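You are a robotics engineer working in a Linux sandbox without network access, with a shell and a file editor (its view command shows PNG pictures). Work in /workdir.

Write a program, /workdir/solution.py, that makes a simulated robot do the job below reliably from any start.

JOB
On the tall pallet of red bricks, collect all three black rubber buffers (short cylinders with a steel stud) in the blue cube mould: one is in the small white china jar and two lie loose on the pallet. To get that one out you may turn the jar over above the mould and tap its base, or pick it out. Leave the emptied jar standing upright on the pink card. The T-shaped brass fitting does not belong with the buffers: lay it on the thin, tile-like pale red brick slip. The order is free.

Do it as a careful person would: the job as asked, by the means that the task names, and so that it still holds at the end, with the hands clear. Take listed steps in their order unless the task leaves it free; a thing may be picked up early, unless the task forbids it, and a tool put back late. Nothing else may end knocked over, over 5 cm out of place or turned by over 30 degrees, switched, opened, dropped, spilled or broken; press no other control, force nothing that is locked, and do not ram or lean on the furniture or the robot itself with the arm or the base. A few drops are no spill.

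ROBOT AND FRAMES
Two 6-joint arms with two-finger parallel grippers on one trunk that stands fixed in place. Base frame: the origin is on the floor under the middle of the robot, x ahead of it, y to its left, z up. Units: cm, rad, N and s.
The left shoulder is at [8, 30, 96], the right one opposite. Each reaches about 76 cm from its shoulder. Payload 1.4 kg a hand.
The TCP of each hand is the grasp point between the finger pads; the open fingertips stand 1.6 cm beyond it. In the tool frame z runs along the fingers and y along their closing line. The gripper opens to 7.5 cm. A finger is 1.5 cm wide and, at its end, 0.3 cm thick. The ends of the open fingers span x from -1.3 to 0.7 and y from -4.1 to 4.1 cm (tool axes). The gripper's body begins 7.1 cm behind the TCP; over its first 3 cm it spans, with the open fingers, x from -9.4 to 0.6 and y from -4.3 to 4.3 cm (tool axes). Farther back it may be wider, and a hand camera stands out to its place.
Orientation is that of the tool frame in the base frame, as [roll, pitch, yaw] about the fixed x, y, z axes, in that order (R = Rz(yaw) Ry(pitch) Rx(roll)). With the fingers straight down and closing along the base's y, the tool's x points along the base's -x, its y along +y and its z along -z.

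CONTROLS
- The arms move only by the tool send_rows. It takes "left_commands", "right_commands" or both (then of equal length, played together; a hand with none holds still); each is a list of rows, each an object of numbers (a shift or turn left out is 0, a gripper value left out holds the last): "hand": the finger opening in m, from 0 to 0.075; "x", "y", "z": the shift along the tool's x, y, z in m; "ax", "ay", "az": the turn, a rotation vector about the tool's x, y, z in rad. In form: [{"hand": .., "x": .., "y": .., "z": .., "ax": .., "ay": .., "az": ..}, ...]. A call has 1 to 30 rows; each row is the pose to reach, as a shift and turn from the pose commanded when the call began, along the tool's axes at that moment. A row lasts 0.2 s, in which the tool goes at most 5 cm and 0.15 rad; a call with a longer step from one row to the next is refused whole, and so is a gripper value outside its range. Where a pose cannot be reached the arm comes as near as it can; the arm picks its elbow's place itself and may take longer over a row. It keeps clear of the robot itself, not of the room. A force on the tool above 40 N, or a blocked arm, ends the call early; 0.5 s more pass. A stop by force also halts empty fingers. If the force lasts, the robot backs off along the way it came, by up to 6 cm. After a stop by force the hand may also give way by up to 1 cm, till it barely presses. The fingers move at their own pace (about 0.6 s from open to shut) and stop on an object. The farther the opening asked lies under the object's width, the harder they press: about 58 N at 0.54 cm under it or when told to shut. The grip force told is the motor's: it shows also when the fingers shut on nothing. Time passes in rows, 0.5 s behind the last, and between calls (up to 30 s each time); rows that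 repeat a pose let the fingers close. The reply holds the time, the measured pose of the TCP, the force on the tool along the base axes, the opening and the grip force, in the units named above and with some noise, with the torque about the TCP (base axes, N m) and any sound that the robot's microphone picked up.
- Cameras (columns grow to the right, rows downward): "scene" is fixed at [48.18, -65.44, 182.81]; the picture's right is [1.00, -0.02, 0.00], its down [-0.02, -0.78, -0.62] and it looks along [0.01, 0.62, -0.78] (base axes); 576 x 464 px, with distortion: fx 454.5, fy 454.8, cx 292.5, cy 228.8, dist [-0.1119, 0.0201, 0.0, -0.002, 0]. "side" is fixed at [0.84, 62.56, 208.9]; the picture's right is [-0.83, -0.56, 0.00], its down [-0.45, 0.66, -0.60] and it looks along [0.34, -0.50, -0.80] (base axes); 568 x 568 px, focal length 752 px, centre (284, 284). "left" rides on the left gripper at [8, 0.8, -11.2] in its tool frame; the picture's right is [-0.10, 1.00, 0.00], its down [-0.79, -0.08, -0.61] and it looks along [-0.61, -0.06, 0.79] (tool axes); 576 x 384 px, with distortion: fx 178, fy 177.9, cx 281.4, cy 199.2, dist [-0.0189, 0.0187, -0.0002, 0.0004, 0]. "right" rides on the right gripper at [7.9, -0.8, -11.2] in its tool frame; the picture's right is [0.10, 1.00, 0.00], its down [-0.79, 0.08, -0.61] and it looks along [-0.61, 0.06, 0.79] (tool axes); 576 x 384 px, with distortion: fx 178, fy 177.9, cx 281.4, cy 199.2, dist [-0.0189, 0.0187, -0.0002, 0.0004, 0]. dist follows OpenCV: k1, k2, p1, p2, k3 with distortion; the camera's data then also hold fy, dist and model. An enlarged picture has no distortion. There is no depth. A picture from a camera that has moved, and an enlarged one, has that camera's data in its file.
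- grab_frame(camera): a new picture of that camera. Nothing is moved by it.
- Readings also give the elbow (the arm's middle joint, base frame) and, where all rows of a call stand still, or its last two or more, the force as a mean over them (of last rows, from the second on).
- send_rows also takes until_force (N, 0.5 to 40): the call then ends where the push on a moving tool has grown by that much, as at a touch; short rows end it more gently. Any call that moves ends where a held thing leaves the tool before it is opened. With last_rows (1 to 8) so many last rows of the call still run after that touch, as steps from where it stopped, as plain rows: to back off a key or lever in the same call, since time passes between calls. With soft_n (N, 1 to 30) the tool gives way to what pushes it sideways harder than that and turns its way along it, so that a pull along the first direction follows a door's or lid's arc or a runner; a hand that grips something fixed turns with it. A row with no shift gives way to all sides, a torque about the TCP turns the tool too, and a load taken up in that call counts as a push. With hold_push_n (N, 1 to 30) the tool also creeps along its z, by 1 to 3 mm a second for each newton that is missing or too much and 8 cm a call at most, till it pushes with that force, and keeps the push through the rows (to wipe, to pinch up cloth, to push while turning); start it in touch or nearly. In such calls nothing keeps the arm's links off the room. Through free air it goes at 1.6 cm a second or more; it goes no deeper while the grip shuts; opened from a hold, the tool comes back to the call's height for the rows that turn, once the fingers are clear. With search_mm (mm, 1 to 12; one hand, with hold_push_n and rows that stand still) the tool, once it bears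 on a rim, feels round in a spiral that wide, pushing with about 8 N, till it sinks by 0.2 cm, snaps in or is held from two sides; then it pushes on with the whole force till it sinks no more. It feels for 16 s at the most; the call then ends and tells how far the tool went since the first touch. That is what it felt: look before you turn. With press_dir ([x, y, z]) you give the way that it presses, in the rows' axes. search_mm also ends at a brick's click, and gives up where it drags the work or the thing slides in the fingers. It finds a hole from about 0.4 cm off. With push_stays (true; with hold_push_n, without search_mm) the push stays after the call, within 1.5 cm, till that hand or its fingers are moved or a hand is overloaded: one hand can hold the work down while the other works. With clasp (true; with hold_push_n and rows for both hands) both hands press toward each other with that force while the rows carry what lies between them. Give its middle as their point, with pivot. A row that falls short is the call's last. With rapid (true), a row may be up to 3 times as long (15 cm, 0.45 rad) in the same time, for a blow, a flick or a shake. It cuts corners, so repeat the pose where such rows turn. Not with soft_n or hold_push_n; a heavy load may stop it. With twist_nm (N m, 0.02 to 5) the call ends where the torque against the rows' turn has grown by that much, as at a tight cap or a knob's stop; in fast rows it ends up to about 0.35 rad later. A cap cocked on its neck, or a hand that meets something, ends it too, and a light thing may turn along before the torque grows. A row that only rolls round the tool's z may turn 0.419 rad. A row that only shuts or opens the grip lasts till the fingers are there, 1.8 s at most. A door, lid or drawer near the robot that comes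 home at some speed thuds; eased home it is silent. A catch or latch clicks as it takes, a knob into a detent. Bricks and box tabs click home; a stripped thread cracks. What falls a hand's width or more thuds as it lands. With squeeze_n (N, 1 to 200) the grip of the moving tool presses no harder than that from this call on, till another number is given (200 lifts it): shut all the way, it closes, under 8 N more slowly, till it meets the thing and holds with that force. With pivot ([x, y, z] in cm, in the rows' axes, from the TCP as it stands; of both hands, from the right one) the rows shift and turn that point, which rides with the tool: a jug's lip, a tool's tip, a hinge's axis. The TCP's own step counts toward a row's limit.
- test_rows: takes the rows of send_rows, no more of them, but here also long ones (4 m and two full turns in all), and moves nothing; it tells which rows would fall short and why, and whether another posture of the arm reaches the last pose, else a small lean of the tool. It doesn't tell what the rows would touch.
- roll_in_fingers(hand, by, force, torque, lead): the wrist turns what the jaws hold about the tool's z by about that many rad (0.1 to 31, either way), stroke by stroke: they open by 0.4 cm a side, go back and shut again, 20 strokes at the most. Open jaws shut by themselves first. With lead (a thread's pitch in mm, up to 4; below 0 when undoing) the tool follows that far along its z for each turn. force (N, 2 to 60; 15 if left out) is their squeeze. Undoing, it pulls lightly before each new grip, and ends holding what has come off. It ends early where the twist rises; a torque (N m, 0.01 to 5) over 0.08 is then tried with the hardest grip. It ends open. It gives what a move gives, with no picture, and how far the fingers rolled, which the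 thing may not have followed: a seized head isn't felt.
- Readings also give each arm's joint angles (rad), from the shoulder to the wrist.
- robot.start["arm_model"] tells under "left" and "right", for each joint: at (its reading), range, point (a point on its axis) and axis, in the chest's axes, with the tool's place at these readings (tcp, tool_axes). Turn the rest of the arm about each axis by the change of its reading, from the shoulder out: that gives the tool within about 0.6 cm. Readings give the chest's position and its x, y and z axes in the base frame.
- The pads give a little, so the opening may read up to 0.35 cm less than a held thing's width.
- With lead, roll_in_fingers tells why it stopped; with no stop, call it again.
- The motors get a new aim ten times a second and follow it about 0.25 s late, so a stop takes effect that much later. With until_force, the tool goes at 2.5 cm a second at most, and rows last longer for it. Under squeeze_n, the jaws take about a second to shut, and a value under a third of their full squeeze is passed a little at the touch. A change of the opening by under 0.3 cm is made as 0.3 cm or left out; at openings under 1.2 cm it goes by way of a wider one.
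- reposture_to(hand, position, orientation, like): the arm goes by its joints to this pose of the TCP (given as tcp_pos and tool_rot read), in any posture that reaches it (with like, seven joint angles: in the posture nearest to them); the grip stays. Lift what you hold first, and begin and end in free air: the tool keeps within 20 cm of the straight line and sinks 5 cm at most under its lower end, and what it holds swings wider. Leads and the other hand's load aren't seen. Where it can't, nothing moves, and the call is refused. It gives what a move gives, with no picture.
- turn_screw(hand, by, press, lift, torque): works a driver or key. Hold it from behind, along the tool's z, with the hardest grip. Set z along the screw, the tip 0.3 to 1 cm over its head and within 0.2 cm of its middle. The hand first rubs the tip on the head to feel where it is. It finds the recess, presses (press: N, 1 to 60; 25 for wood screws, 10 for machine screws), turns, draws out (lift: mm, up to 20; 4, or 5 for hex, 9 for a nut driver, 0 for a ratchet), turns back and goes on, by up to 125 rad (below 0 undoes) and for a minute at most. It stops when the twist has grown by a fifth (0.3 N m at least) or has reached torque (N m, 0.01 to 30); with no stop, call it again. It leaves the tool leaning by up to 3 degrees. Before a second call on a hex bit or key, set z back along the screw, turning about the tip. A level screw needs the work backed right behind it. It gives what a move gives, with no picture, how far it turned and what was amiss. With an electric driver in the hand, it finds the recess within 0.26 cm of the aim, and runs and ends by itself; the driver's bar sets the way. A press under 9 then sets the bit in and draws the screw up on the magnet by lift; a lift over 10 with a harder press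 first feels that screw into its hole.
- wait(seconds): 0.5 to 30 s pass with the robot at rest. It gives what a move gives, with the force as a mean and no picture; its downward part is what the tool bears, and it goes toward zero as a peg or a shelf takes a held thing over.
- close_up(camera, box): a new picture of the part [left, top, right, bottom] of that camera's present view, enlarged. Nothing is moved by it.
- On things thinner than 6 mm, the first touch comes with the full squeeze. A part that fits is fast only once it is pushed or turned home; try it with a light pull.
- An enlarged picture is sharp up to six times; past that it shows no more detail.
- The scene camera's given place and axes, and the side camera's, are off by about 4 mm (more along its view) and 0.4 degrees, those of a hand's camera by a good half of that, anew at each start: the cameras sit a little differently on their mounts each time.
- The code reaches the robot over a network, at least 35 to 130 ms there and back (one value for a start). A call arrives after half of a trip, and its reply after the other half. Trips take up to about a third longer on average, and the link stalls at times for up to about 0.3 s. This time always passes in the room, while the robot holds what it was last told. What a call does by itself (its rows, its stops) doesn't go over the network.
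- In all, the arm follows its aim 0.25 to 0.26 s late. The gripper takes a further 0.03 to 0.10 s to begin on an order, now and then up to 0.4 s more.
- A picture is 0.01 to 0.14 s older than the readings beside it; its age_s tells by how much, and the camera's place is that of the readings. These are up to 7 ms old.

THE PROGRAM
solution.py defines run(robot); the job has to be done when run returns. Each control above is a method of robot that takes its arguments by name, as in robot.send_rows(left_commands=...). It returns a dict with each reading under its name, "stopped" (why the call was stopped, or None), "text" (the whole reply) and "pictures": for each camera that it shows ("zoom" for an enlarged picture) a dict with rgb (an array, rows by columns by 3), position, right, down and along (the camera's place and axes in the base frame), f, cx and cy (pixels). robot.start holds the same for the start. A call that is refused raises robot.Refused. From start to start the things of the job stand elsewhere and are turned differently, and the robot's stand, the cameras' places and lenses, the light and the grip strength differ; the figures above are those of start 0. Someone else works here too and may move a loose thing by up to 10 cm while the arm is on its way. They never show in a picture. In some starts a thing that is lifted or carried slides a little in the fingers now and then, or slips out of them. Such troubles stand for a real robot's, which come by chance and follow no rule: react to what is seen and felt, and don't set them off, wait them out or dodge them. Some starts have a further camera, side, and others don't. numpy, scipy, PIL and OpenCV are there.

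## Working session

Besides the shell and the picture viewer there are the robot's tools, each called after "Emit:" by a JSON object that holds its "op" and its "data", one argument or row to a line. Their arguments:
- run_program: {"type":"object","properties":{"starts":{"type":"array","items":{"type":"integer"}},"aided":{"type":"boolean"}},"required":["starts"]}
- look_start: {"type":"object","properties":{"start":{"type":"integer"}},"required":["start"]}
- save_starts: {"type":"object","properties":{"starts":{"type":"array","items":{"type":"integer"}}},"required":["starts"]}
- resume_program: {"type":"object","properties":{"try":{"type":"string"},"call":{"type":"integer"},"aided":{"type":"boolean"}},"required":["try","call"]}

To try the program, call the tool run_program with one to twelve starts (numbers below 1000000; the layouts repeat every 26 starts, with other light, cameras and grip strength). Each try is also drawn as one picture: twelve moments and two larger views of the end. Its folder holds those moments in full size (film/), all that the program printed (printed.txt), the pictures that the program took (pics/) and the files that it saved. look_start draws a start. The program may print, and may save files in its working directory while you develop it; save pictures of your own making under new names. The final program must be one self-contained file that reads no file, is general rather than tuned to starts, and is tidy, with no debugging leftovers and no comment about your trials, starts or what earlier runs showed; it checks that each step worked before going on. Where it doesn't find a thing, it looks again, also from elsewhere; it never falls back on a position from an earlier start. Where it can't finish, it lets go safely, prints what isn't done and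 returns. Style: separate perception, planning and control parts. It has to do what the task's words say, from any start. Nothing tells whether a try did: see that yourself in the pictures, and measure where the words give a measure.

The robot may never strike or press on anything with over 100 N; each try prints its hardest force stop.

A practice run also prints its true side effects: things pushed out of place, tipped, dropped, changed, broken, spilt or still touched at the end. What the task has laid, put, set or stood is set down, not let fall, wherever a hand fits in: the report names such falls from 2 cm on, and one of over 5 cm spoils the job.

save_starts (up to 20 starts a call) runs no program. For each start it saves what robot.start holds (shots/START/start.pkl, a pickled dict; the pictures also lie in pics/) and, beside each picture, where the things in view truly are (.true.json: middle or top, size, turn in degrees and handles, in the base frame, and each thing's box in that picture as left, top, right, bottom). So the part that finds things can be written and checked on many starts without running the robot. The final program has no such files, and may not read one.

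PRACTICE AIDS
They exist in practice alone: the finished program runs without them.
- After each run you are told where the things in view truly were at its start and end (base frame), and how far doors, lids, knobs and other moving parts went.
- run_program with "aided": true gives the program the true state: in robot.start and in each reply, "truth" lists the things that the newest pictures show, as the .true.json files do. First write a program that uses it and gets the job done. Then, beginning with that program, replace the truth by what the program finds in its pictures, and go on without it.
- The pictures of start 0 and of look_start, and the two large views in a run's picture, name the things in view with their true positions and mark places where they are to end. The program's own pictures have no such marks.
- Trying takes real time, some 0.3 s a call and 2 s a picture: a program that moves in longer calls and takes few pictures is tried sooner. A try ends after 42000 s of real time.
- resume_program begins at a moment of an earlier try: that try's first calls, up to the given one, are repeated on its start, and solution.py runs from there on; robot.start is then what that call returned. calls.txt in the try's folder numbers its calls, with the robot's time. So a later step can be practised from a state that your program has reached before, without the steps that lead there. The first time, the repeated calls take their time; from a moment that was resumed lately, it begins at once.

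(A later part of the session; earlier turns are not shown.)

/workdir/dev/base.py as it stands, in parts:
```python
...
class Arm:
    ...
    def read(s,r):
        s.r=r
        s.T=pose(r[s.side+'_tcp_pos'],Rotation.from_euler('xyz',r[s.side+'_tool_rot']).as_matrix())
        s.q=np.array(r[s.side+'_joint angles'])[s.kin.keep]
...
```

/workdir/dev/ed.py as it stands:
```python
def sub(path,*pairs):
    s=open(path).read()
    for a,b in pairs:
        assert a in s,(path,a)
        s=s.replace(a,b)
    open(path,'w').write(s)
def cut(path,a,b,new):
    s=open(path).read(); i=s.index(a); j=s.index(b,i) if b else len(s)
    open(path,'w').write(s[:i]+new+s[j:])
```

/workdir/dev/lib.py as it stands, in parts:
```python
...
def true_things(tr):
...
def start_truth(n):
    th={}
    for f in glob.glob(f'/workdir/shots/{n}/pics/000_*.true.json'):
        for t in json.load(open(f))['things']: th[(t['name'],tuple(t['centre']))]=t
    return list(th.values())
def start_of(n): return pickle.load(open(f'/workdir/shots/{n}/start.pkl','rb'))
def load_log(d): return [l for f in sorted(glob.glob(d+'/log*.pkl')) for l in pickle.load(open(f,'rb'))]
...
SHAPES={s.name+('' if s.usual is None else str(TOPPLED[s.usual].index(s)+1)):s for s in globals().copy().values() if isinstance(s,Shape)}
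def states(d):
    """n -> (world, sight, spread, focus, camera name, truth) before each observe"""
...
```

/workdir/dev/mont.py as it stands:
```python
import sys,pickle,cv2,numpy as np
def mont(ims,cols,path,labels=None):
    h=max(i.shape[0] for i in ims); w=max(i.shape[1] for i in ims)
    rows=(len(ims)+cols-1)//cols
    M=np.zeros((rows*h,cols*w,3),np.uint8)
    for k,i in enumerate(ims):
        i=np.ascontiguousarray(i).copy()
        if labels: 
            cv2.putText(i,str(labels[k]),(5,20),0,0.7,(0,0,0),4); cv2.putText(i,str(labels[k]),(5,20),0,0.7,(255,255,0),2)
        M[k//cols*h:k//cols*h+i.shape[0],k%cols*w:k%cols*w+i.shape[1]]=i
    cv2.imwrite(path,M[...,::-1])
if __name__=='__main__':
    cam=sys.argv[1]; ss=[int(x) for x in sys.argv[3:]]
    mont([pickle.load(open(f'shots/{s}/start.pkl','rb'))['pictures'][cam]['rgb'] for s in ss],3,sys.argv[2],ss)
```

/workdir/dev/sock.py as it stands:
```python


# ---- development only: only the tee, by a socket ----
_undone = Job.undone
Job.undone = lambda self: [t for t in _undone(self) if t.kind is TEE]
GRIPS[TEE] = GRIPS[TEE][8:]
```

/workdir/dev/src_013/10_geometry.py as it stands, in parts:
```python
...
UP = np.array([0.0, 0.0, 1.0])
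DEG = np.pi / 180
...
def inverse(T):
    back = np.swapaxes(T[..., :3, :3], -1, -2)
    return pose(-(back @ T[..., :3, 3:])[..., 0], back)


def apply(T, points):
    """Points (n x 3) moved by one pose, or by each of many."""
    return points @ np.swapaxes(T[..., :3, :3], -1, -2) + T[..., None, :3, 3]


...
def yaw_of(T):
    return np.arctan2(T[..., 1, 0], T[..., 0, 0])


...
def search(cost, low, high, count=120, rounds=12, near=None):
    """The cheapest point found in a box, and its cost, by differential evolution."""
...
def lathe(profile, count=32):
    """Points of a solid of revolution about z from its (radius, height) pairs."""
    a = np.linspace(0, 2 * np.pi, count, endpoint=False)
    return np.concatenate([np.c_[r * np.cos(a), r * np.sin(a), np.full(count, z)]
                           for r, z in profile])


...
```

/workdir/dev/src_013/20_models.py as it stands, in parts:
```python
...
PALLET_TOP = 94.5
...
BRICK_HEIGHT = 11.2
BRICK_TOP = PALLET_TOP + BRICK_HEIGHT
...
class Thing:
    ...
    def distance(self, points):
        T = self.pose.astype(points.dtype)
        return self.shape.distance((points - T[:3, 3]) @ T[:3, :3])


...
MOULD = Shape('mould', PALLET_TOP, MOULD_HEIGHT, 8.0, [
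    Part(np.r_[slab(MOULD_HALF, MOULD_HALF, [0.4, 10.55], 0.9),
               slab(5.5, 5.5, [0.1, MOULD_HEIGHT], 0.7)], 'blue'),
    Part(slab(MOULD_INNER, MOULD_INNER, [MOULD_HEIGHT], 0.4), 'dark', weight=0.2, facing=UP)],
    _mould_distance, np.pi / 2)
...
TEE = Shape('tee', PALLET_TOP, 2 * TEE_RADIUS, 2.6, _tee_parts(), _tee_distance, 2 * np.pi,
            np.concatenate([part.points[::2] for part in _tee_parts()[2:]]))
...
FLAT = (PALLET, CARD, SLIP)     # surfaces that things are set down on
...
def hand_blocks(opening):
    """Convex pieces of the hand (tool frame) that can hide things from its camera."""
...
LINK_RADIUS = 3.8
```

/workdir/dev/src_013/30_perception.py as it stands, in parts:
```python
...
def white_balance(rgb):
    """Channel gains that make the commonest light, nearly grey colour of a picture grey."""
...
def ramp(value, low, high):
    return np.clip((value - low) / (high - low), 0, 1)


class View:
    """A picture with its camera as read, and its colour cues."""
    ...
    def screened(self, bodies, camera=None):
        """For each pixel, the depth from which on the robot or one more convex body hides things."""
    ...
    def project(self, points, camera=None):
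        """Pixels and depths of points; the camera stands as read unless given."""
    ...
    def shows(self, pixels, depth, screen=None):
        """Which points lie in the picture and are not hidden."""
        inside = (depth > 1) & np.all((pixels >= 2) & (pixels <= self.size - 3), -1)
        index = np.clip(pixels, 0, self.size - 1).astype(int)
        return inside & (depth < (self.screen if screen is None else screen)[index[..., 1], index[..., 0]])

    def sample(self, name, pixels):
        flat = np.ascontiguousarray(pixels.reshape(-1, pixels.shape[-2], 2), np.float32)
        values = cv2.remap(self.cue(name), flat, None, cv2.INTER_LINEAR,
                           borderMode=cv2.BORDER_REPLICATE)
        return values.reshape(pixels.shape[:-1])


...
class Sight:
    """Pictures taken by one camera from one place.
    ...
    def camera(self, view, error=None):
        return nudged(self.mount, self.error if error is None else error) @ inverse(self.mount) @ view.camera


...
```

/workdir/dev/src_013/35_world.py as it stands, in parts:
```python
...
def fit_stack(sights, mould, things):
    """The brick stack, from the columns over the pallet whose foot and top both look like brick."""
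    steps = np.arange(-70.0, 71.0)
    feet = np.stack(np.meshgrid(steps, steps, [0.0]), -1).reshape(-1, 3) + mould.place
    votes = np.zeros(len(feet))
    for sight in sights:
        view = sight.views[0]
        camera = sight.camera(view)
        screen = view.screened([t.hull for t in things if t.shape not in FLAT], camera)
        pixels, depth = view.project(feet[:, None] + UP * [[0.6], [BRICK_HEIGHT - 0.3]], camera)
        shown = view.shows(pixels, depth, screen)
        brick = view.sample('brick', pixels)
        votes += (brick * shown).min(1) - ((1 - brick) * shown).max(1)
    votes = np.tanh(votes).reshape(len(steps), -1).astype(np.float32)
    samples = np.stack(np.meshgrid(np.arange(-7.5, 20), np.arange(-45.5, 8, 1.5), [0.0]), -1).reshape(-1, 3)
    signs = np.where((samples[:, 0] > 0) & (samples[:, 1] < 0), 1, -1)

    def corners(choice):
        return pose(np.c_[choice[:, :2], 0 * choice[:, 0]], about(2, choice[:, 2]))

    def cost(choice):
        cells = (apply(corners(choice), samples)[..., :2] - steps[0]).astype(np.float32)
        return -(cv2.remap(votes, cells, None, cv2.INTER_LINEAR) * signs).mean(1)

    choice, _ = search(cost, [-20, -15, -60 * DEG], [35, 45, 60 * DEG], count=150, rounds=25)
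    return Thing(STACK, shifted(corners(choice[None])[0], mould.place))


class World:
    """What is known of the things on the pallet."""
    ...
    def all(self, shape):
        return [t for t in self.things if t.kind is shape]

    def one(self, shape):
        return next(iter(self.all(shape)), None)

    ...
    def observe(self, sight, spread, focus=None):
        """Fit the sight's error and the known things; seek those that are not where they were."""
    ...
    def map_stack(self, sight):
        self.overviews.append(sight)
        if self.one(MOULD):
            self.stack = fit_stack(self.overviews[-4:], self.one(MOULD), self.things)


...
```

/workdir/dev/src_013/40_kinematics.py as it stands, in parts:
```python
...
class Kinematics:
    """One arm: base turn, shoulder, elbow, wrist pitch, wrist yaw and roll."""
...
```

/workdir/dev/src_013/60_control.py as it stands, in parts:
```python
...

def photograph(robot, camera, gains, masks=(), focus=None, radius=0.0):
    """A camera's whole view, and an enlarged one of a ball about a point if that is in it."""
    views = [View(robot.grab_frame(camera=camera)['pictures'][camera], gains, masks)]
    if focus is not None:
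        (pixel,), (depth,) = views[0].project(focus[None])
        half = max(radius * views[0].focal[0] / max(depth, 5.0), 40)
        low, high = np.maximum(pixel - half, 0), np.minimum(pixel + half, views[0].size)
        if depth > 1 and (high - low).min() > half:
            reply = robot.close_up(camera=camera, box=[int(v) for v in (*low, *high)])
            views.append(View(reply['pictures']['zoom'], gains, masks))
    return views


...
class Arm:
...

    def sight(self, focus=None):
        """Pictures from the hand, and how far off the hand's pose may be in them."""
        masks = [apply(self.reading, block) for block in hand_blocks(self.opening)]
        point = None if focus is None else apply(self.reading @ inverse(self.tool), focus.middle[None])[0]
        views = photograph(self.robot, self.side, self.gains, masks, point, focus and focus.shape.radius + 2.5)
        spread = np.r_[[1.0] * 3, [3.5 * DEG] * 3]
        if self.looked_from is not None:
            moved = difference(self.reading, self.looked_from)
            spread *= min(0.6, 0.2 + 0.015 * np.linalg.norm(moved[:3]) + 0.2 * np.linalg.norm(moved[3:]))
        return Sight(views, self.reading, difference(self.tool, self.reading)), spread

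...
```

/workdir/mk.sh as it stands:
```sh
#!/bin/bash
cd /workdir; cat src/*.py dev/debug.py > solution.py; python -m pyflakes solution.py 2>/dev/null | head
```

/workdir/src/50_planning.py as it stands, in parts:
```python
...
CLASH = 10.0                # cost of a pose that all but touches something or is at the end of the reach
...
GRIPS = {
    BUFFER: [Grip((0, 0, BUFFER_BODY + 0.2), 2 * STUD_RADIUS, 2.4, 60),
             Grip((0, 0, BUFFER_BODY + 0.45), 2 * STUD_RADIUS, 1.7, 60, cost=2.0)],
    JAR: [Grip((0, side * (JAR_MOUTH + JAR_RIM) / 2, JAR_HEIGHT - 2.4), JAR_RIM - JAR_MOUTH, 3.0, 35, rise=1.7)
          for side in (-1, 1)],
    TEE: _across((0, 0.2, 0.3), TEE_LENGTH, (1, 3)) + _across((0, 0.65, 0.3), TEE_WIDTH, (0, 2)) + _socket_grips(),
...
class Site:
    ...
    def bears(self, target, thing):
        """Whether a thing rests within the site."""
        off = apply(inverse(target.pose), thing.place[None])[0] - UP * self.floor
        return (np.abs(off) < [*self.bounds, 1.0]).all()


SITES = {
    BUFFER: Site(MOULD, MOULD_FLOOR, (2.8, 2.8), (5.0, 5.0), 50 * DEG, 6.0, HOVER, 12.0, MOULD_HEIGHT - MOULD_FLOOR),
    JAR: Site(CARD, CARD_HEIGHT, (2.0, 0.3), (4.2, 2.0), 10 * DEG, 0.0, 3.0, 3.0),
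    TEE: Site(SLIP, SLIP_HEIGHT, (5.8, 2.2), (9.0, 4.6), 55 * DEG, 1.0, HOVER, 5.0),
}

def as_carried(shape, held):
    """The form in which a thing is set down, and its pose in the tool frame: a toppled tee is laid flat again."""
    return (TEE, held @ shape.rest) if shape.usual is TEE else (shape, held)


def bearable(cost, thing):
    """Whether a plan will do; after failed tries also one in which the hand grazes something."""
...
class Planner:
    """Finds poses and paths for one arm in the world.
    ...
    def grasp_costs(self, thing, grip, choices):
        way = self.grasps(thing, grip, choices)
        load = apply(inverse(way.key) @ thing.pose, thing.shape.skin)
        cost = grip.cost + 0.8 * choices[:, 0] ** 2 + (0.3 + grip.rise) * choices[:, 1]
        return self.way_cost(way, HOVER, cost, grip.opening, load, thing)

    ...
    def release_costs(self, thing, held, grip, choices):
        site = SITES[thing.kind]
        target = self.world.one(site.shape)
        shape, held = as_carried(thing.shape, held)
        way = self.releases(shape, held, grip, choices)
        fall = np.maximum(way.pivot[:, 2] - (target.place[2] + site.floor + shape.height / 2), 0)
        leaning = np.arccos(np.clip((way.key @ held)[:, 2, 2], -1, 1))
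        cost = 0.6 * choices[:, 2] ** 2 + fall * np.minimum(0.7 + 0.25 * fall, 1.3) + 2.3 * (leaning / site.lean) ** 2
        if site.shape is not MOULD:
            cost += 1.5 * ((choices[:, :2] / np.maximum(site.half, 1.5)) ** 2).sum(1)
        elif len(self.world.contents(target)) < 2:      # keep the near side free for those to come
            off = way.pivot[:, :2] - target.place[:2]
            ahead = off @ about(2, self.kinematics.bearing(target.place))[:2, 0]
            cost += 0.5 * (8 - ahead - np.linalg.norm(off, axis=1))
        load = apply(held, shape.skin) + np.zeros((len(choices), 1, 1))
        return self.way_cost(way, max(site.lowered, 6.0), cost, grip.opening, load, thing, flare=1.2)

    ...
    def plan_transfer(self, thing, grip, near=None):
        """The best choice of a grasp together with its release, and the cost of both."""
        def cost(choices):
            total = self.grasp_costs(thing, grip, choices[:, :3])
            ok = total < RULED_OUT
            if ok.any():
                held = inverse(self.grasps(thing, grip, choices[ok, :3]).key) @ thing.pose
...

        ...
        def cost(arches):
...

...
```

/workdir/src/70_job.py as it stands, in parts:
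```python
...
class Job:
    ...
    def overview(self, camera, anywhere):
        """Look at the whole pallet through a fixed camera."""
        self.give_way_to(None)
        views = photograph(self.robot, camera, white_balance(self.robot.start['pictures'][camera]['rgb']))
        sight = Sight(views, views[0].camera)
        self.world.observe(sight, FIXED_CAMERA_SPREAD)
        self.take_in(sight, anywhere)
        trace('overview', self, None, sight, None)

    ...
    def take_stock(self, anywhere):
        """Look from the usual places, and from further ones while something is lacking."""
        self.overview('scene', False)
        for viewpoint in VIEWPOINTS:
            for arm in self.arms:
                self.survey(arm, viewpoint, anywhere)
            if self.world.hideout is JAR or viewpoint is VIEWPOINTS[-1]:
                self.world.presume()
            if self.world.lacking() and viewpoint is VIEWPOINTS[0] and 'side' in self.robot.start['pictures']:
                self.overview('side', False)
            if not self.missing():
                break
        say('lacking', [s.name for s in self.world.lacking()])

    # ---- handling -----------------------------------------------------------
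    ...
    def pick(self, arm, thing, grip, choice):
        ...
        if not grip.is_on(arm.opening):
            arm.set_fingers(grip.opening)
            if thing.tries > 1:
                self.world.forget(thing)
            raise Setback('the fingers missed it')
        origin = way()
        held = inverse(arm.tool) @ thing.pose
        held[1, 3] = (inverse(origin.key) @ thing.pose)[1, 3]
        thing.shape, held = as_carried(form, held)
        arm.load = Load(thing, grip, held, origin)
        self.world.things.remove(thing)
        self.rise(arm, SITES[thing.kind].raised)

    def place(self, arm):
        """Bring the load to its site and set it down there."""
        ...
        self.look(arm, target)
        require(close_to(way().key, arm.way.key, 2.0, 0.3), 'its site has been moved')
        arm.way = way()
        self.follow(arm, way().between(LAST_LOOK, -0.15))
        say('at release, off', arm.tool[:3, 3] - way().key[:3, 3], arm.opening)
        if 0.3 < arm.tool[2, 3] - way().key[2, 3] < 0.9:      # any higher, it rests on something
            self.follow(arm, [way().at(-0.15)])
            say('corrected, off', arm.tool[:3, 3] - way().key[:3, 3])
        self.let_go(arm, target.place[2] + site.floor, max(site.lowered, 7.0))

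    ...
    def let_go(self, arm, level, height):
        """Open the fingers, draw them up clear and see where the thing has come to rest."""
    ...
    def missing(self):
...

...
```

```bash
cd /workdir && cat dev/ts.py; python dev/ts.py 014_start22 1 6 10 16 ; cat > dev/q1.py <<'EOF'
exec(open('/workdir/dev/lib.py').read())
S=states(sys.argv[1]); W,s,sp,f=S[int(sys.argv[2])](); st=load_log('/workdir/runs/'+sys.argv[1])[0][2]
print([(t.shape.name,t.place.round(1)) for t in W.things], W.stack.place, yaw_of(W.stack.pose)/DEG)
t=[x for x in W.things if x.shape is SHAPES[sys.argv[3]]][0]; print('yaw',yaw_of(t.pose)/DEG)
for side in ('left','right'):
    P=Planner(Kinematics(st['arm_model'][side],np.array(st['chest position'])),lambda T:T,W)
    for i,g in enumerate(GRIPS[t.shape]):
        c,gc=search(lambda c:P.grasp_costs(t,g,c),*P.GRASP_BOX.T)
        c2,tot=P.plan_transfer(t,g)
        print(side,i,'grasp only %.1f'%gc,(c/DEG).round(1),'total %.1f g %.1f'%(tot,P.grasp_costs(t,g,c2[None,:3])[0]),(c2[:3]/DEG).round(1),c2[3:5].round(1),(c2[5:8]/DEG).round())
EOF
python dev/q1.py 014_start22 16 tee2
```

```text
# stack trace overlays: ts.py run n n n
import cv2,numpy as np,sys,glob
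ims=[cv2.imread(glob.glob('/workdir/runs/%s/t%03d_*.jpg'%(sys.argv[1],int(i)))[0]) for i in sys.argv[2:]]
for im,i in zip(ims,sys.argv[2:]): cv2.putText(im,i,(5,20),0,0.7,(0,0,255),2)
w=max(i.shape[1] for i in ims); ims=[np.pad(i,((0,0),(0,w-i.shape[1]),(0,0))) for i in ims]
cols=1 if w>700 and len(ims)<4 else 2
if len(ims)%cols: ims.append(0*ims[0])
cv2.imwrite('/workdir/v/a.png',np.vstack([np.hstack(ims[i:i+cols]) for i in range(0,len(ims),cols)]))
[('buffer', array([59.4, 34. , 94.5])), ('buffer', array([50.1, 35.1, 94.5])), ('mould', array([52.5,  9.7, 94.5])), ('slip', array([ 72.4,   2. , 105.7])), ('thick brick', array([ 70.7, -15.1, 105.7])), ('tee', array([57.1, 22. , 94.5])), ('card', array([ 49. , -19.2,  94.5])), ('jar', array([51.8, -5.1, 94.5])), ('buffer', array([53.2, -7.9, 94.5]))] [54.21 11.54 94.5 ] 46.81902596339518
yaw 126.96136272591355
left 0 grasp only 1236.2 [-0.5  0.   1.1] total 2236.2 g 1236.2 [0.  0.  1.1] [5.8 2.2] [-60. -55. -55.]
left 1 grasp only 0.4 [-0.8 36.7  0.7] total 2000.8 g 297.5 [-35.2  69.6   0.9] [ 3.8 -0.2] [35. 46. 44.]
left 2 grasp only 1237.4 [-0.5  0.   1.1] total 2237.4 g 1237.4 [0.  0.  1.1] [5.8 2.2] [-60. -55. -55.]
left 3 grasp only 1.5 [ 0.2 36.   0.8] total 2002.0 g 298.7 [-35.2  69.6   0.9] [ 3.8 -0.2] [35. 46. 44.]
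left 4 grasp only 1230.4 [0.9 0.  1.1] total 2230.4 g 1230.4 [-0.4  0.   1.1] [4.5 2.2] [-50. -32. -30.]
left 5 grasp only 54.5 [-1.5 41.   0.5] total 339.7 g 301.1 [58.6 68.1  2.4] [ 5.8 -1.9] [-60.  55.  -3.]
left 6 grasp only 1231.6 [0.9 0.  1.1] total 2231.6 g 1231.6 [-0.4  0.   1.1] [4.5 2.2] [-50. -32. -30.]
left 7 grasp only 53.2 [-2.  33.7  1.3] total 307.5 g 150.3 [-60.   63.3   2.2] [ 5.8 -1.8] [-60. -10.   2.]
right 0 grasp only 29625.2 [-6.7 63.3  1.1] total 30625.2 g 29625.2 [ 2.8 63.3  1.1] [ 3.4 -2.2] [ 60. -54.  55.]
right 1 grasp only 35658.9 [0.5 0.  1. ] total 36658.9 g 35658.9 [0. 0. 1.] [-1.2 -1.3] [-47. -17.  53.]
right 2 grasp only 29626.4 [-6.7 63.3  1.1] total 30626.4 g 29626.4 [ 2.8 63.3  1.1] [ 3.4 -2.2] [ 60. -54.  55.]
right 3 grasp only 35660.1 [0.5 0.  1. ] total 36660.1 g 35660.1 [0. 0. 1.] [-1.2 -1.3] [-47. -17.  53.]
right 4 grasp only 25301.8 [-0.6  0.   1. ] total 26301.8 g 25301.8 [0.5 0.  1. ] [3.4 0.6] [60. 55. 23.]
right 5 grasp only 256.8 [-7.7 66.1  1.1] total 762.8 g 380.5 [47.1 69.6  1.2] [5.7 2.2] [-60.  -8.  16.]
right 6 grasp only 25303.0 [-0.6  0.   1. ] total 26303.0 g 25303.0 [0.5 0.  1. ] [3.4 0.6] [60. 55. 23.]
right 7 grasp only 260.1 [-14.4  66.2   1.8] total 676.3 g 338.6 [-60.   68.7   1.4] [5.4 2.2] [-60. -10.  15.]
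```

View /workdir/v/a.png

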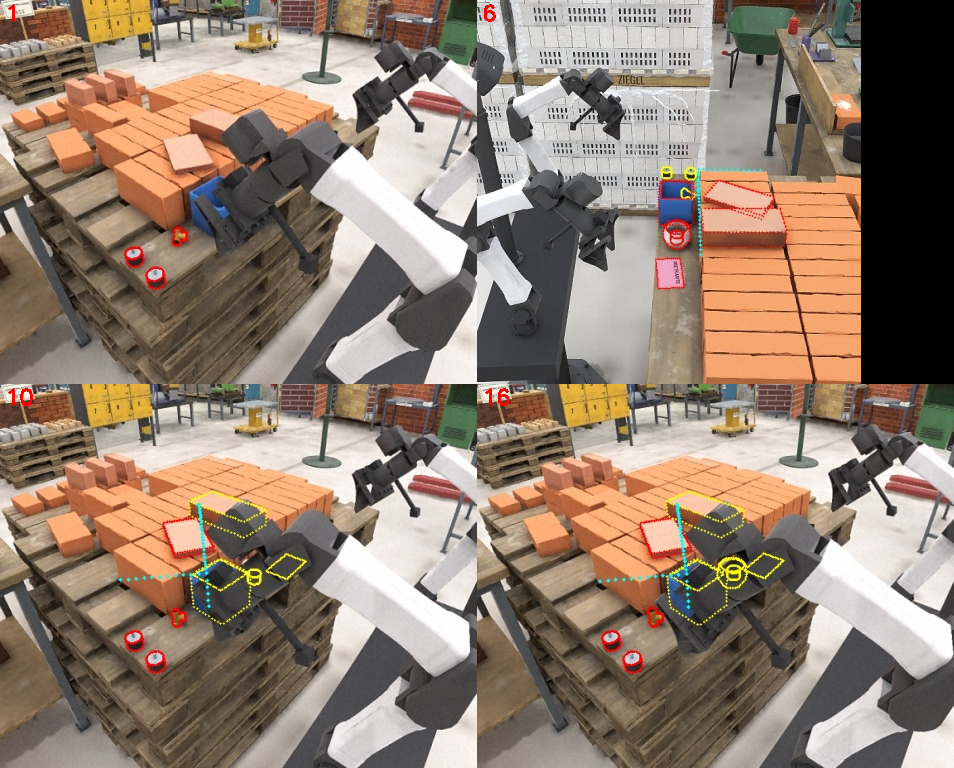

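```bash
cd /workdir && cat > dev/q2.py <<'EOF'
exec(open('/workdir/dev/lib.py').read())
import inspect
S=states(sys.argv[1]); ims=[]
def votes_of(sight,mould,things):
    steps = np.arange(-70.0, 71.0)
    feet = np.stack(np.meshgrid(steps, steps, [0.0]), -1).reshape(-1, 3) + mould.place
    view = sight.views[0]; camera = sight.camera(view)
    screen = view.screened([t.hull for t in things if t.shape not in FLAT], camera)
    pixels, depth = view.project(feet[:, None] + UP * [[0.6], [BRICK_HEIGHT - 0.3]], camera)
    shown = view.shows(pixels, depth, screen); brick = view.sample('brick', pixels)
    return ((brick * shown).min(1) - ((1 - brick) * shown).max(1)).reshape(141,141)
tot=0; sights=[]
for n in map(int,sys.argv[2:]):
    W,s,sp,f=S[n](); W.observe(s,sp); sights.append(s)
for s in sights:
    v=votes_of(s,W.one(MOULD),W.things); tot=tot+v; ims.append(v)
ims.append(np.tanh(tot))
st=fit_stack(sights,W.one(MOULD),W.things); print(st.place,yaw_of(st.pose)/DEG)
im=np.hstack([np.pad((i.T[::-1,::-1]*127+128),2) for i in ims]).astype(np.uint8)
cv2.imwrite('/workdir/v/a.png',cv2.resize(im,None,fx=2,fy=2,interpolation=cv2.INTER_NEAREST))
EOF
python dev/q2.py 014_start22 10 12 14 15
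```

```text
Traceback (most recent call last):
  File "/workdir/dev/q2.py", line 14, in <module>
    W,s,sp,f=S[n](); W.observe(s,sp); sights.append(s)
             ~^^^
KeyError: 12
```

View /workdir/v/a.png

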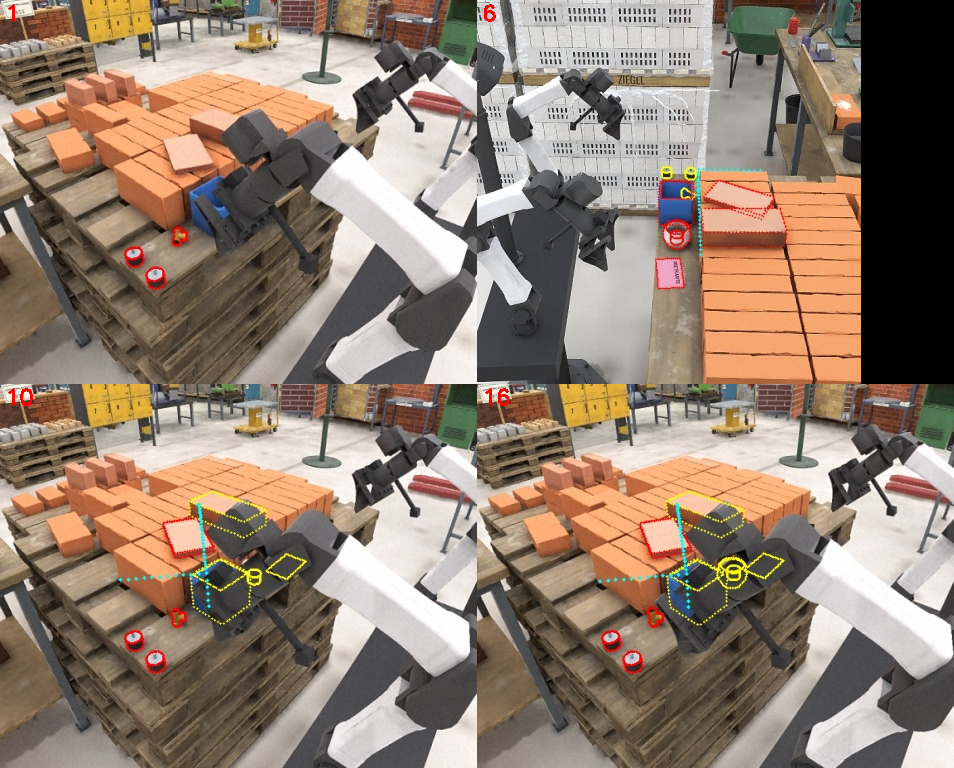

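```bash
cd /workdir && python dev/q2.py 014_start22 10 11 13 15
```

```text
[54.31 11.51 94.5 ] 46.56889820239877
```

View /workdir/v/a.png

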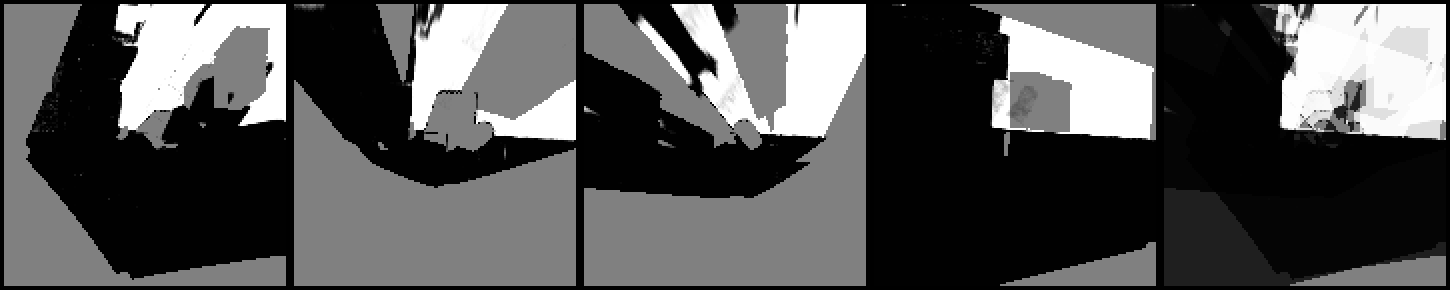

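```bash
cd /workdir && cat >> dev/q2.py <<'EOF'
_s=search
def search(cost,*a,**k):
    r=_s(cost,*a,**k); print('found',r, 'true', cost(np.array([[8,12,-4*DEG],[7,12,-4*DEG],[9,11,-4*DEG]]))); return r
fit_stack(sights,W.one(MOULD),W.things)
EOF
python dev/q2.py 014_start22 10 11 13 15
```

```text
[54.31 11.51 94.5 ] 46.56889820239877
found (array([1.82, 1.83, 0.81]), np.float64(-0.6611126483398876)) true [-0.66 -0.62 -0.6 ]
```

```bash
cd /workdir && python - <<'EOF'
exec(open('dev/ed.py').read())
sub('src/35_world.py',
('''    votes = np.zeros(len(feet))
''','''    votes = np.zeros(len(feet))
    for thing in things:        # each stands either on the stack or beside it
        under = thing.distance(feet + UP * (thing.place[2] - PALLET_TOP)) < 0.1
        votes[under] += 3 if thing.place[2] >= BRICK_TOP else -3
'''),
('np.arange(-7.5, 20), np.arange(-45.5, 8, 1.5)','np.arange(-7.5, 23), np.arange(-59.0, 8, 1.5)'),
('count=150, rounds=25)','count=200, rounds=25)'))
sub('src/60_control.py',
('''    def sight(self, focus=None):
        """Pictures from the hand, and how far off the hand's pose may be in them."""
        masks = [apply(self.reading, block) for block in hand_blocks(self.opening)]
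''','''    def hand_pieces(self):
        return [apply(self.reading, block) for block in hand_blocks(self.opening)]

    def pieces(self):
        """Convex pieces of the arm and the hand, which hide things from the fixed cameras."""
        joints = self.kinematics.place(self.kinematics.joints(self.reading)[0])[1]
        ball = LINK_RADIUS * lathe([(0.7, -1.1), (1.3, 0), (0.7, 1.1)], 8)
        return self.hand_pieces() + [np.r_[a + ball, b + ball] for a, b in zip(joints, joints[1:])]

    def sight(self, focus=None):
        """Pictures from the hand, and how far off the hand's pose may be in them."""
'''),
('''        views = photograph(self.robot, self.side, self.gains, masks, point, focus and focus.shape.radius + 2.5)
''','''        radius = focus and focus.shape.radius + 2.5
        views = photograph(self.robot, self.side, self.gains, self.hand_pieces(), point, radius)
'''),
('def photograph(robot, camera, gains, masks=(), focus','def photograph(robot, camera, gains, masks, focus'))
sub('src/70_job.py',
('''        views = photograph(self.robot, camera, white_balance(self.robot.start['pictures'][camera]['rgb']))
''','''        gains = white_balance(self.robot.start['pictures'][camera]['rgb'])
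        views = photograph(self.robot, camera, gains, [piece for arm in self.arms for piece in arm.pieces()])
'''))
EOF
python dev/q2.py 014_start22 10 11 13 15; cat dev/sm.py
```

```text
[60.5  21.72 94.5 ] -3.6376307934475074
found (array([ 8.01, 12.04, -0.06]), np.float64(-0.8663209284321942)) true [-0.86 -0.81 -0.82]
# short summary of runs: sm.py 009
import sys,glob,re
for d in sorted(glob.glob('/workdir/runs/%s_start*'%sys.argv[1])):
    T=open(d+'/trace.txt').read().split('\n') if glob.glob(d+'/trace.txt') else []
    t=[float(x) for x in re.findall(r' t=([\d.]+)','\n'.join(T))]
    print('==',d.split('/')[-1],'t',t[-1:] ,open(d+'/printed.txt').read().strip().replace('\n',' | ')[:600])
    out=[]
    for l in T:
        if l.startswith('choose'): w=l.split(); out.append('%s/%s%s c%s'%(w[1][:3],l.split('] ')[1][0],l.split('] ')[1].split()[1],l.split('cost ')[1].split()[0]))
        elif l.startswith('release cost'): out.append('r'+l.split()[2])
        elif l.startswith(('SETBACK','LOST')): out.append('<<'+l+'>>')
        elif l.startswith('lacking'): out.append('STOCK'+l[8:])
        elif 'NOT ARRIVED' in l: out.append('<<'+l.split('NOT ARRIVED')[1].strip()[:90]+'>>')
    print('  ',' '.join(out))
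```

```bash
cd /workdir && sed -i 's/3 if thing.place\[2\] >= BRICK_TOP else -3/3 if thing.place[2] > BRICK_TOP - 1 else -3/' src/35_world.py && cat > dev/q3.py <<'EOF'
exec(open('/workdir/dev/lib.py').read())
for n in map(int,sys.argv[1:]):
    st=start_of(n); W=World(); W.things=true_things(start_truth(n)); out=[]
    if not W.one(MOULD): print(n,'no mould'); continue
    for cam in ('scene','side'):
        if cam in st['pictures']:
            pic=st['pictures'][cam]; v=View(pic,white_balance(pic['rgb'])); s=Sight([v],v.camera)
            W.map_stack(s); out.append('%s %.0f'%(apply(inverse(W.stack.pose),W.one(MOULD).place[None])[0][:2].round(1),yaw_of(W.stack.pose)/DEG))
    y=[(t['yaw']+90)%180-90 for t in start_truth(n) if t['name']=='facing brick']
    print(n,out,'true yaw',np.median(y) if y else None)
EOF
python dev/q3.py $(seq 0 12) & python dev/q3.py $(seq 13 25); wait
sed -i 's/^print(\[(t.shape/W.stack=Thing(STACK,flat_pose(60.5,21.7,94.5,-3.6*DEG))\nprint([(t.shape/' dev/q1.py; python dev/q1.py 014_start22 16 tee2
```

```text
0 ['[ -8.8 -15.3] -2', '[ -8.4 -14.9] -2'] true yaw -2.0
1 ['[ -7.9 -12.4] -5', '[ -8.5 -12.3] -6'] true yaw -4.0
2 ['[ -6.5 -13.5] 0', '[ -7.5 -13.5] -0'] true yaw 1.0
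3 ['[ -8.1 -12.3] -2', '[ -7.5 -12.2] -2'] true yaw -1.0
4 ['[ -9.9 -15.2] -7', '[ -9.4 -15.6] -6'] true yaw -6.0
5 ['[ -8.4 -13.8] 0', '[ -7.9 -13.2] 2'] true yaw 4.0
6 ['[ -8. -12.] 3', '[ -8.  -12.2] 3'] true yaw None
7 ['[ -7.5 -12.5] -0', '[ -7.5 -12.2] -0'] true yaw -0.5
8 ['[ -8.4 -10.9] 4', '[ -8.1 -10.6] 4'] true yaw 4.0
9 ['[ -7.6 -13.8] 2', '[ -7.6 -13.2] 2'] true yaw 3.0
10 ['[ -9.4 -10.5] -1', '[ -9.2 -11.1] -2'] true yaw -1.0
11 ['[ -8.8 -14.1] 5', '[ -8.6 -14.1] 5'] true yaw 5.0
12 ['[ -7.3 -13.4] -6', '[ -7.8 -13.4] -7'] true yaw -6.0
13 ['[ -7.5 -12.3] -0', '[ -8.1 -12.8] -1'] true yaw -1.0
14 ['[ -8.2 -13.3] 4', '[ -7.7 -13.4] 4'] true yaw 6.0
15 ['[ -7.2 -14.2] -6', '[ -7.6 -14.1] -7'] true yaw -6.0
16 ['[ -6.8 -10.6] -7', '[ -7.9 -10.9] -8'] true yaw -7.0
17 ['[ -6.3 -14.3] 5', '[ -7.4 -14.2] 4'] true yaw 6.0
18 ['[-7.3 -8.6] 5', '[-7.2 -8.2] 6'] true yaw 6.0
19 ['[ -7.2 -12.7] 3', '[ -7.7 -12.6] 4'] true yaw 4.0
20 ['[ -7.5 -12.5] 0', '[ -7.5 -13. ] 0'] true yaw 1.0
21 ['[-7.5 -7. ] 0', '[-7.6 -7.7] -0'] true yaw -1.0
22 ['[ -7.5 -12.1] -5', '[ -7.6 -12.1] -4'] true yaw -4.5
23 ['[ -7.6 -12.8] -2', '[ -7.6 -13.9] -3'] true yaw -1.0
24 ['[ -7.7 -12. ] 40', '[ -7.7 -12.1] 40'] true yaw 40.0
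25 ['[ -7.7 -14.1] -4', '[ -8. -14.] -4'] true yaw -4.0
[('buffer', array([59.4, 34. , 94.5])), ('buffer', array([50.1, 35.1, 94.5])), ('mould', array([52.5,  9.7, 94.5])), ('slip', array([ 72.4,   2. , 105.7])), ('thick brick', array([ 70.7, -15.1, 105.7])), ('tee', array([57.1, 22. , 94.5])), ('card', array([ 49. , -19.2,  94.5])), ('jar', array([51.8, -5.1, 94.5])), ('buffer', array([53.2, -7.9, 94.5]))] [60.5 21.7 94.5] -3.6
yaw 126.96136272591355
left 0 grasp only 1236.2 [-0.5  0.   1.1] total 2236.2 g 1236.2 [0.  0.  1.1] [5.8 2.2] [-60. -55. -55.]
left 1 grasp only 3.9 [ 1.6 39.4  0.5] total 2000.8 g 297.5 [-35.2  69.6   0.9] [ 3.8 -0.2] [35. 46. 44.]
left 2 grasp only 1237.4 [-0.5  0.   1.1] total 2237.4 g 1237.4 [0.  0.  1.1] [5.8 2.2] [-60. -55. -55.]
left 3 grasp only 3.5 [ 1.3 39.1  0.5] total 2002.0 g 298.7 [-35.2  69.6   0.9] [ 3.8 -0.2] [35. 46. 44.]
left 4 grasp only 1230.4 [0.9 0.  1.1] total 2230.4 g 1230.4 [-0.4  0.   1.1] [4.5 2.2] [-50. -32. -30.]
left 5 grasp only 58.9 [ 4.8 48.8  0. ] total 271.4 g 177.4 [-30.   64.4   2.3] [ 5.8 -1.4] [-60.  -5.   1.]
left 6 grasp only 1231.6 [0.9 0.  1.1] total 2231.6 g 1231.6 [-0.4  0.   1.1] [4.5 2.2] [-50. -32. -30.]
left 7 grasp only 58.3 [ 2.8 48.8  0. ] total 340.4 g 306.6 [60.  68.2  2.6] [ 5.8 -2. ] [-60.  55.  -6.]
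right 0 grasp only 29625.2 [-6.7 63.3  1.1] total 30625.2 g 29625.2 [ 2.8 63.3  1.1] [ 3.4 -2.2] [ 60. -54.  55.]
right 1 grasp only 35658.9 [0.5 0.  1. ] total 36658.9 g 35658.9 [0. 0. 1.] [-1.2 -1.3] [-47. -17.  53.]
right 2 grasp only 29626.4 [-6.7 63.3  1.1] total 30626.4 g 29626.4 [ 2.8 63.3  1.1] [ 3.4 -2.2] [ 60. -54.  55.]
right 3 grasp only 35660.1 [0.5 0.  1. ] total 36660.1 g 35660.1 [0. 0. 1.] [-1.2 -1.3] [-47. -17.  53.]
right 4 grasp only 25301.8 [-0.6  0.   1. ] total 26301.8 g 25301.8 [0.5 0.  1. ] [3.4 0.6] [60. 55. 23.]
right 5 grasp only 256.7 [-7.7 66.1  1.1] total 1021.1 g 362.3 [43.4 69.2  2. ] [5.8 1.9] [-60. -10.  10.]
right 6 grasp only 25303.0 [-0.6  0.   1. ] total 26303.0 g 25303.0 [0.5 0.  1. ] [3.4 0.6] [60. 55. 23.]
right 7 grasp only 260.1 [-14.4  66.2   1.8] total 1002.5 g 327.4 [-53.4  68.5   1.2] [5.8 2.2] [-60.  -6.  13.]
```

```bash
cd /workdir && python - <<'EOF'
exec(open('dev/ed.py').read())
sub('src/50_planning.py',
('''def as_carried(shape, held):
    """The form in which a thing is set down, and its pose in the tool frame: a toppled tee is laid flat again."""
    return (TEE, held @ shape.rest) if shape.usual is TEE else (shape, held)


''',''),
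('''        site = SITES[thing.kind]
        target = self.world.one(site.shape)
        shape, held = as_carried(thing.shape, held)
''','''        shape, site = thing.shape, SITES[thing.kind]
        target = self.world.one(site.shape)
'''),
('''        cost = 0.6 * choices[:, 2] ** 2 + fall * np.minimum(0.7 + 0.25 * fall, 1.3) + 2.3 * (leaning / site.lean) ** 2
''','''        cost = 0.6 * choices[:, 2] ** 2 + fall * np.minimum(0.7 + 0.25 * fall, 1.3)
        if shape.usual is TEE:      # taken on end, it has to lean so far that it settles flat
            cost += 3 * CLASH * ramp(leaning, 65 * DEG, 30 * DEG) ** 3
        else:
            cost += 2.3 * (leaning / site.lean) ** 2
'''),
('''        return (np.abs(off) < [*self.bounds, 1.0]).all()''','''        return (np.abs(off) < [*self.bounds, 1.0]).all() and thing.shape.usual is not TEE'''),
('"""Whether a thing rests within the site."""','"""Whether a thing rests within the site; the tee has to lie flat."""'))
sub('src/70_job.py',
('''        thing.shape, held = as_carried(form, held)
''',''),
('''        self.let_go(arm, target.place[2] + site.floor''','''        if thing.shape.usual is TEE:
            thing.shape, load.held = TEE, load.held @ thing.shape.rest
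        self.let_go(arm, target.place[2] + site.floor'''))
EOF
grep -n as_carried src/*.py; python dev/q1.py 014_start22 16 tee2 | head -10
```

```text
[('buffer', array([59.4, 34. , 94.5])), ('buffer', array([50.1, 35.1, 94.5])), ('mould', array([52.5,  9.7, 94.5])), ('slip', array([ 72.4,   2. , 105.7])), ('thick brick', array([ 70.7, -15.1, 105.7])), ('tee', array([57.1, 22. , 94.5])), ('card', array([ 49. , -19.2,  94.5])), ('jar', array([51.8, -5.1, 94.5])), ('buffer', array([53.2, -7.9, 94.5]))] [60.5 21.7 94.5] -3.6
yaw 126.96136272591355
left 0 grasp only 1236.2 [-0.5  0.   1.1] total 2236.2 g 1236.2 [0.  0.  1.1] [5.8 2.2] [-60. -55. -55.]
left 1 grasp only 3.9 [ 1.6 39.4  0.5] total 5.9 g 4.0 [10.9 38.8  0.9] [ 3.5 -0.4] [ 55.  34. -53.]
left 2 grasp only 1237.4 [-0.5  0.   1.1] total 2237.4 g 1237.4 [0.  0.  1.1] [5.8 2.2] [-60. -55. -55.]
left 3 grasp only 3.5 [ 1.3 39.1  0.5] total 5.3 g 3.7 [-20.2  39.1   1. ] [2.5 0.4] [ 48.  27. -54.]
left 4 grasp only 1230.4 [0.9 0.  1.1] total 2230.4 g 1230.4 [-0.4  0.   1.1] [4.5 2.2] [-50. -32. -30.]
left 5 grasp only 58.9 [ 4.8 48.8  0. ] total 61.2 g 59.1 [-10.1  48.8   1.2] [ 3.2 -0.4] [ 44.  17. -55.]
left 6 grasp only 1231.6 [0.9 0.  1.1] total 2231.6 g 1231.6 [-0.4  0.   1.1] [4.5 2.2] [-50. -32. -30.]
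left 7 grasp only 58.3 [ 2.8 48.8  0. ] total 60.9 g 58.4 [ 5.  48.8  0.3] [ 3.5 -0.1] [ 51.  20. -55.]
```

```bash
cd /workdir && python - <<'EOF'
exec(open('dev/ed.py').read())
sub('src/70_job.py',
('''            if not self.missing():
                break
''','''            if not self.missing():
                break
            self.world.fallen.update(self.missing())
'''))
EOF
./mk.sh; cat dev/sock.py >> solution.py
```

```text
(no output)
```

Emit:
{"op": "run_program", "data": {
  "starts": [22,15],
  "aided": true
}}

```text
start 22: the program ran to its end; ended at 222 s after 55 calls; force stops 0; side effects: none; picture: runs/015_start22/film.png
truly, at the start (base frame, cm): rubber buffer middle [51.5, -4.5, 97.7], turned 86.0 degrees; empty cube mould middle [52.1, 10.5, 99.9], turned 86.0 degrees; rubber buffer middle [49.9, 35.7, 96.9], turned -167.0 degrees; rubber buffer middle [59.1, 34.5, 96.9], turned -91.0 degrees; sugar bowl middle [51.5, -4.5, 97.7], turned 86.0 degrees; index card middle [48.5, -18.4, 94.6], turned -88.0 degrees; brass tee middle [56.4, 22.0, 95.5], turned 129.0 degrees; brick slip middle [72.0, 2.4, 106.6], turned 148.0 degrees; facing brick middle [68.5, -34.7, 100.1], turned 176.0 degrees; facing brick middle [69.3, -28.2, 100.1], turned 175.0 degrees; facing brick middle [68.2, -41.3, 100.1], turned 175.0 degrees; facing brick middle [69.5, -21.5, 100.0], turned 176.0 degrees; facing brick middle [67.6, -47.9, 100.1], turned 176.0 degrees; facing brick middle [69.9, -15.0, 100.1], turned 175.0 degrees
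truly, at the end (base frame, cm): rubber buffer middle [51.5, -4.5, 97.7], turned 86.0 degrees; empty cube mould middle [53.0, 9.0, 99.9], turned 81.0 degrees; rubber buffer middle [49.9, 35.7, 96.9], turned -167.0 degrees; rubber buffer middle [59.1, 34.5, 96.9], turned -91.0 degrees; sugar bowl middle [51.5, -4.5, 97.7], turned 86.0 degrees; index card middle [48.5, -18.4, 94.6], turned -88.0 degrees; brass tee middle [57.6, 19.0, 95.5], turned 91.0 degrees; brick slip middle [72.0, 2.4, 106.6], turned 148.0 degrees; facing brick middle [68.5, -34.7, 100.1], turned 176.0 degrees; facing brick middle [68.2, -41.3, 100.1], turned 175.0 degrees; facing brick middle [69.3, -28.2, 100.1], turned 175.0 degrees; facing brick middle [67.6, -47.9, 100.1], turned 176.0 degrees; facing brick middle [69.5, -21.5, 100.0], turned 176.0 degrees; facing brick middle [70.3, -14.5, 108.5], turned 177.0 degrees; facing brick middle [67.3, -54.5, 100.1], turned 176.0 degrees; facing brick middle [69.9, -15.0, 100.1], turned 175.0 degrees
pick: the fingers missed it
transfer: the tee is not in its place
pick: it has been moved
transfer: the tee is not in its place
pick: something is in the way
transfer: the tee is not in its place
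pick: there is no room for the hand
transfer: the tee is not in its place
transfer: no hand gets at the tee
Not done: buffer not found, tee not in its place

start 15: the program ran to its end; ended at 95 s after 41 calls; force stops 0; side effects: none; picture: runs/015_start15/film.png
truly, at the start (base frame, cm): rubber buffer middle [50.4, -13.1, 97.7], turned 85.0 degrees; empty cube mould middle [51.3, 1.8, 99.9], turned 85.0 degrees; rubber buffer middle [52.9, 23.8, 96.9], turned 85.0 degrees; rubber buffer middle [60.8, 20.5, 96.9], turned 85.0 degrees; sugar bowl middle [50.4, -13.1, 97.7], turned 85.0 degrees; index card middle [49.2, -26.1, 94.6], turned 85.0 degrees; brass tee middle [52.4, 14.8, 95.5], turned 85.0 degrees; brick slip middle [71.1, -6.6, 106.6], turned 146.0 degrees; facing brick middle [68.1, -30.4, 100.0], turned 175.0 degrees; facing brick middle [67.8, -37.1, 100.1], turned 174.0 degrees; facing brick middle [68.7, -24.0, 100.1], turned 174.0 degrees; facing brick middle [66.8, -43.6, 100.1], turned 174.0 degrees; facing brick middle [69.6, -17.4, 100.1], turned 175.0 degrees; facing brick middle [66.5, -50.3, 100.1], turned 174.0 degrees; facing brick middle [69.0, -23.4, 108.5], turned 176.0 degrees
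truly, at the end (base frame, cm): rubber buffer middle [50.4, -13.1, 97.7], turned 85.0 degrees; empty cube mould middle [51.3, 1.8, 99.9], turned 85.0 degrees; rubber buffer middle [52.9, 23.8, 96.9], turned 85.0 degrees; rubber buffer middle [60.8, 20.5, 96.9], turned 85.0 degrees; sugar bowl middle [50.4, -13.1, 97.7], turned 85.0 degrees; index card middle [49.2, -26.1, 94.6], turned 85.0 degrees; brass tee middle [68.2, -4.6, 108.5], turned 72.0 degrees; brick slip middle [71.1, -6.6, 106.6], turned 146.0 degrees; facing brick middle [67.8, -37.1, 100.1], turned 174.0 degrees; facing brick middle [66.8, -43.6, 100.1], turned 174.0 degrees; facing brick middle [69.0, -23.4, 108.5], turned 176.0 degrees; facing brick middle [68.1, -30.4, 100.0], turned 175.0 degrees; facing brick middle [66.5, -50.3, 100.1], turned 174.0 degrees; facing brick middle [68.7, -24.0, 100.1], turned 174.0 degrees; facing brick middle [65.8, -56.8, 100.1], turned 174.0 degrees; facing brick middle [69.6, -17.4, 100.1], turned 175.0 degrees
Done.
```

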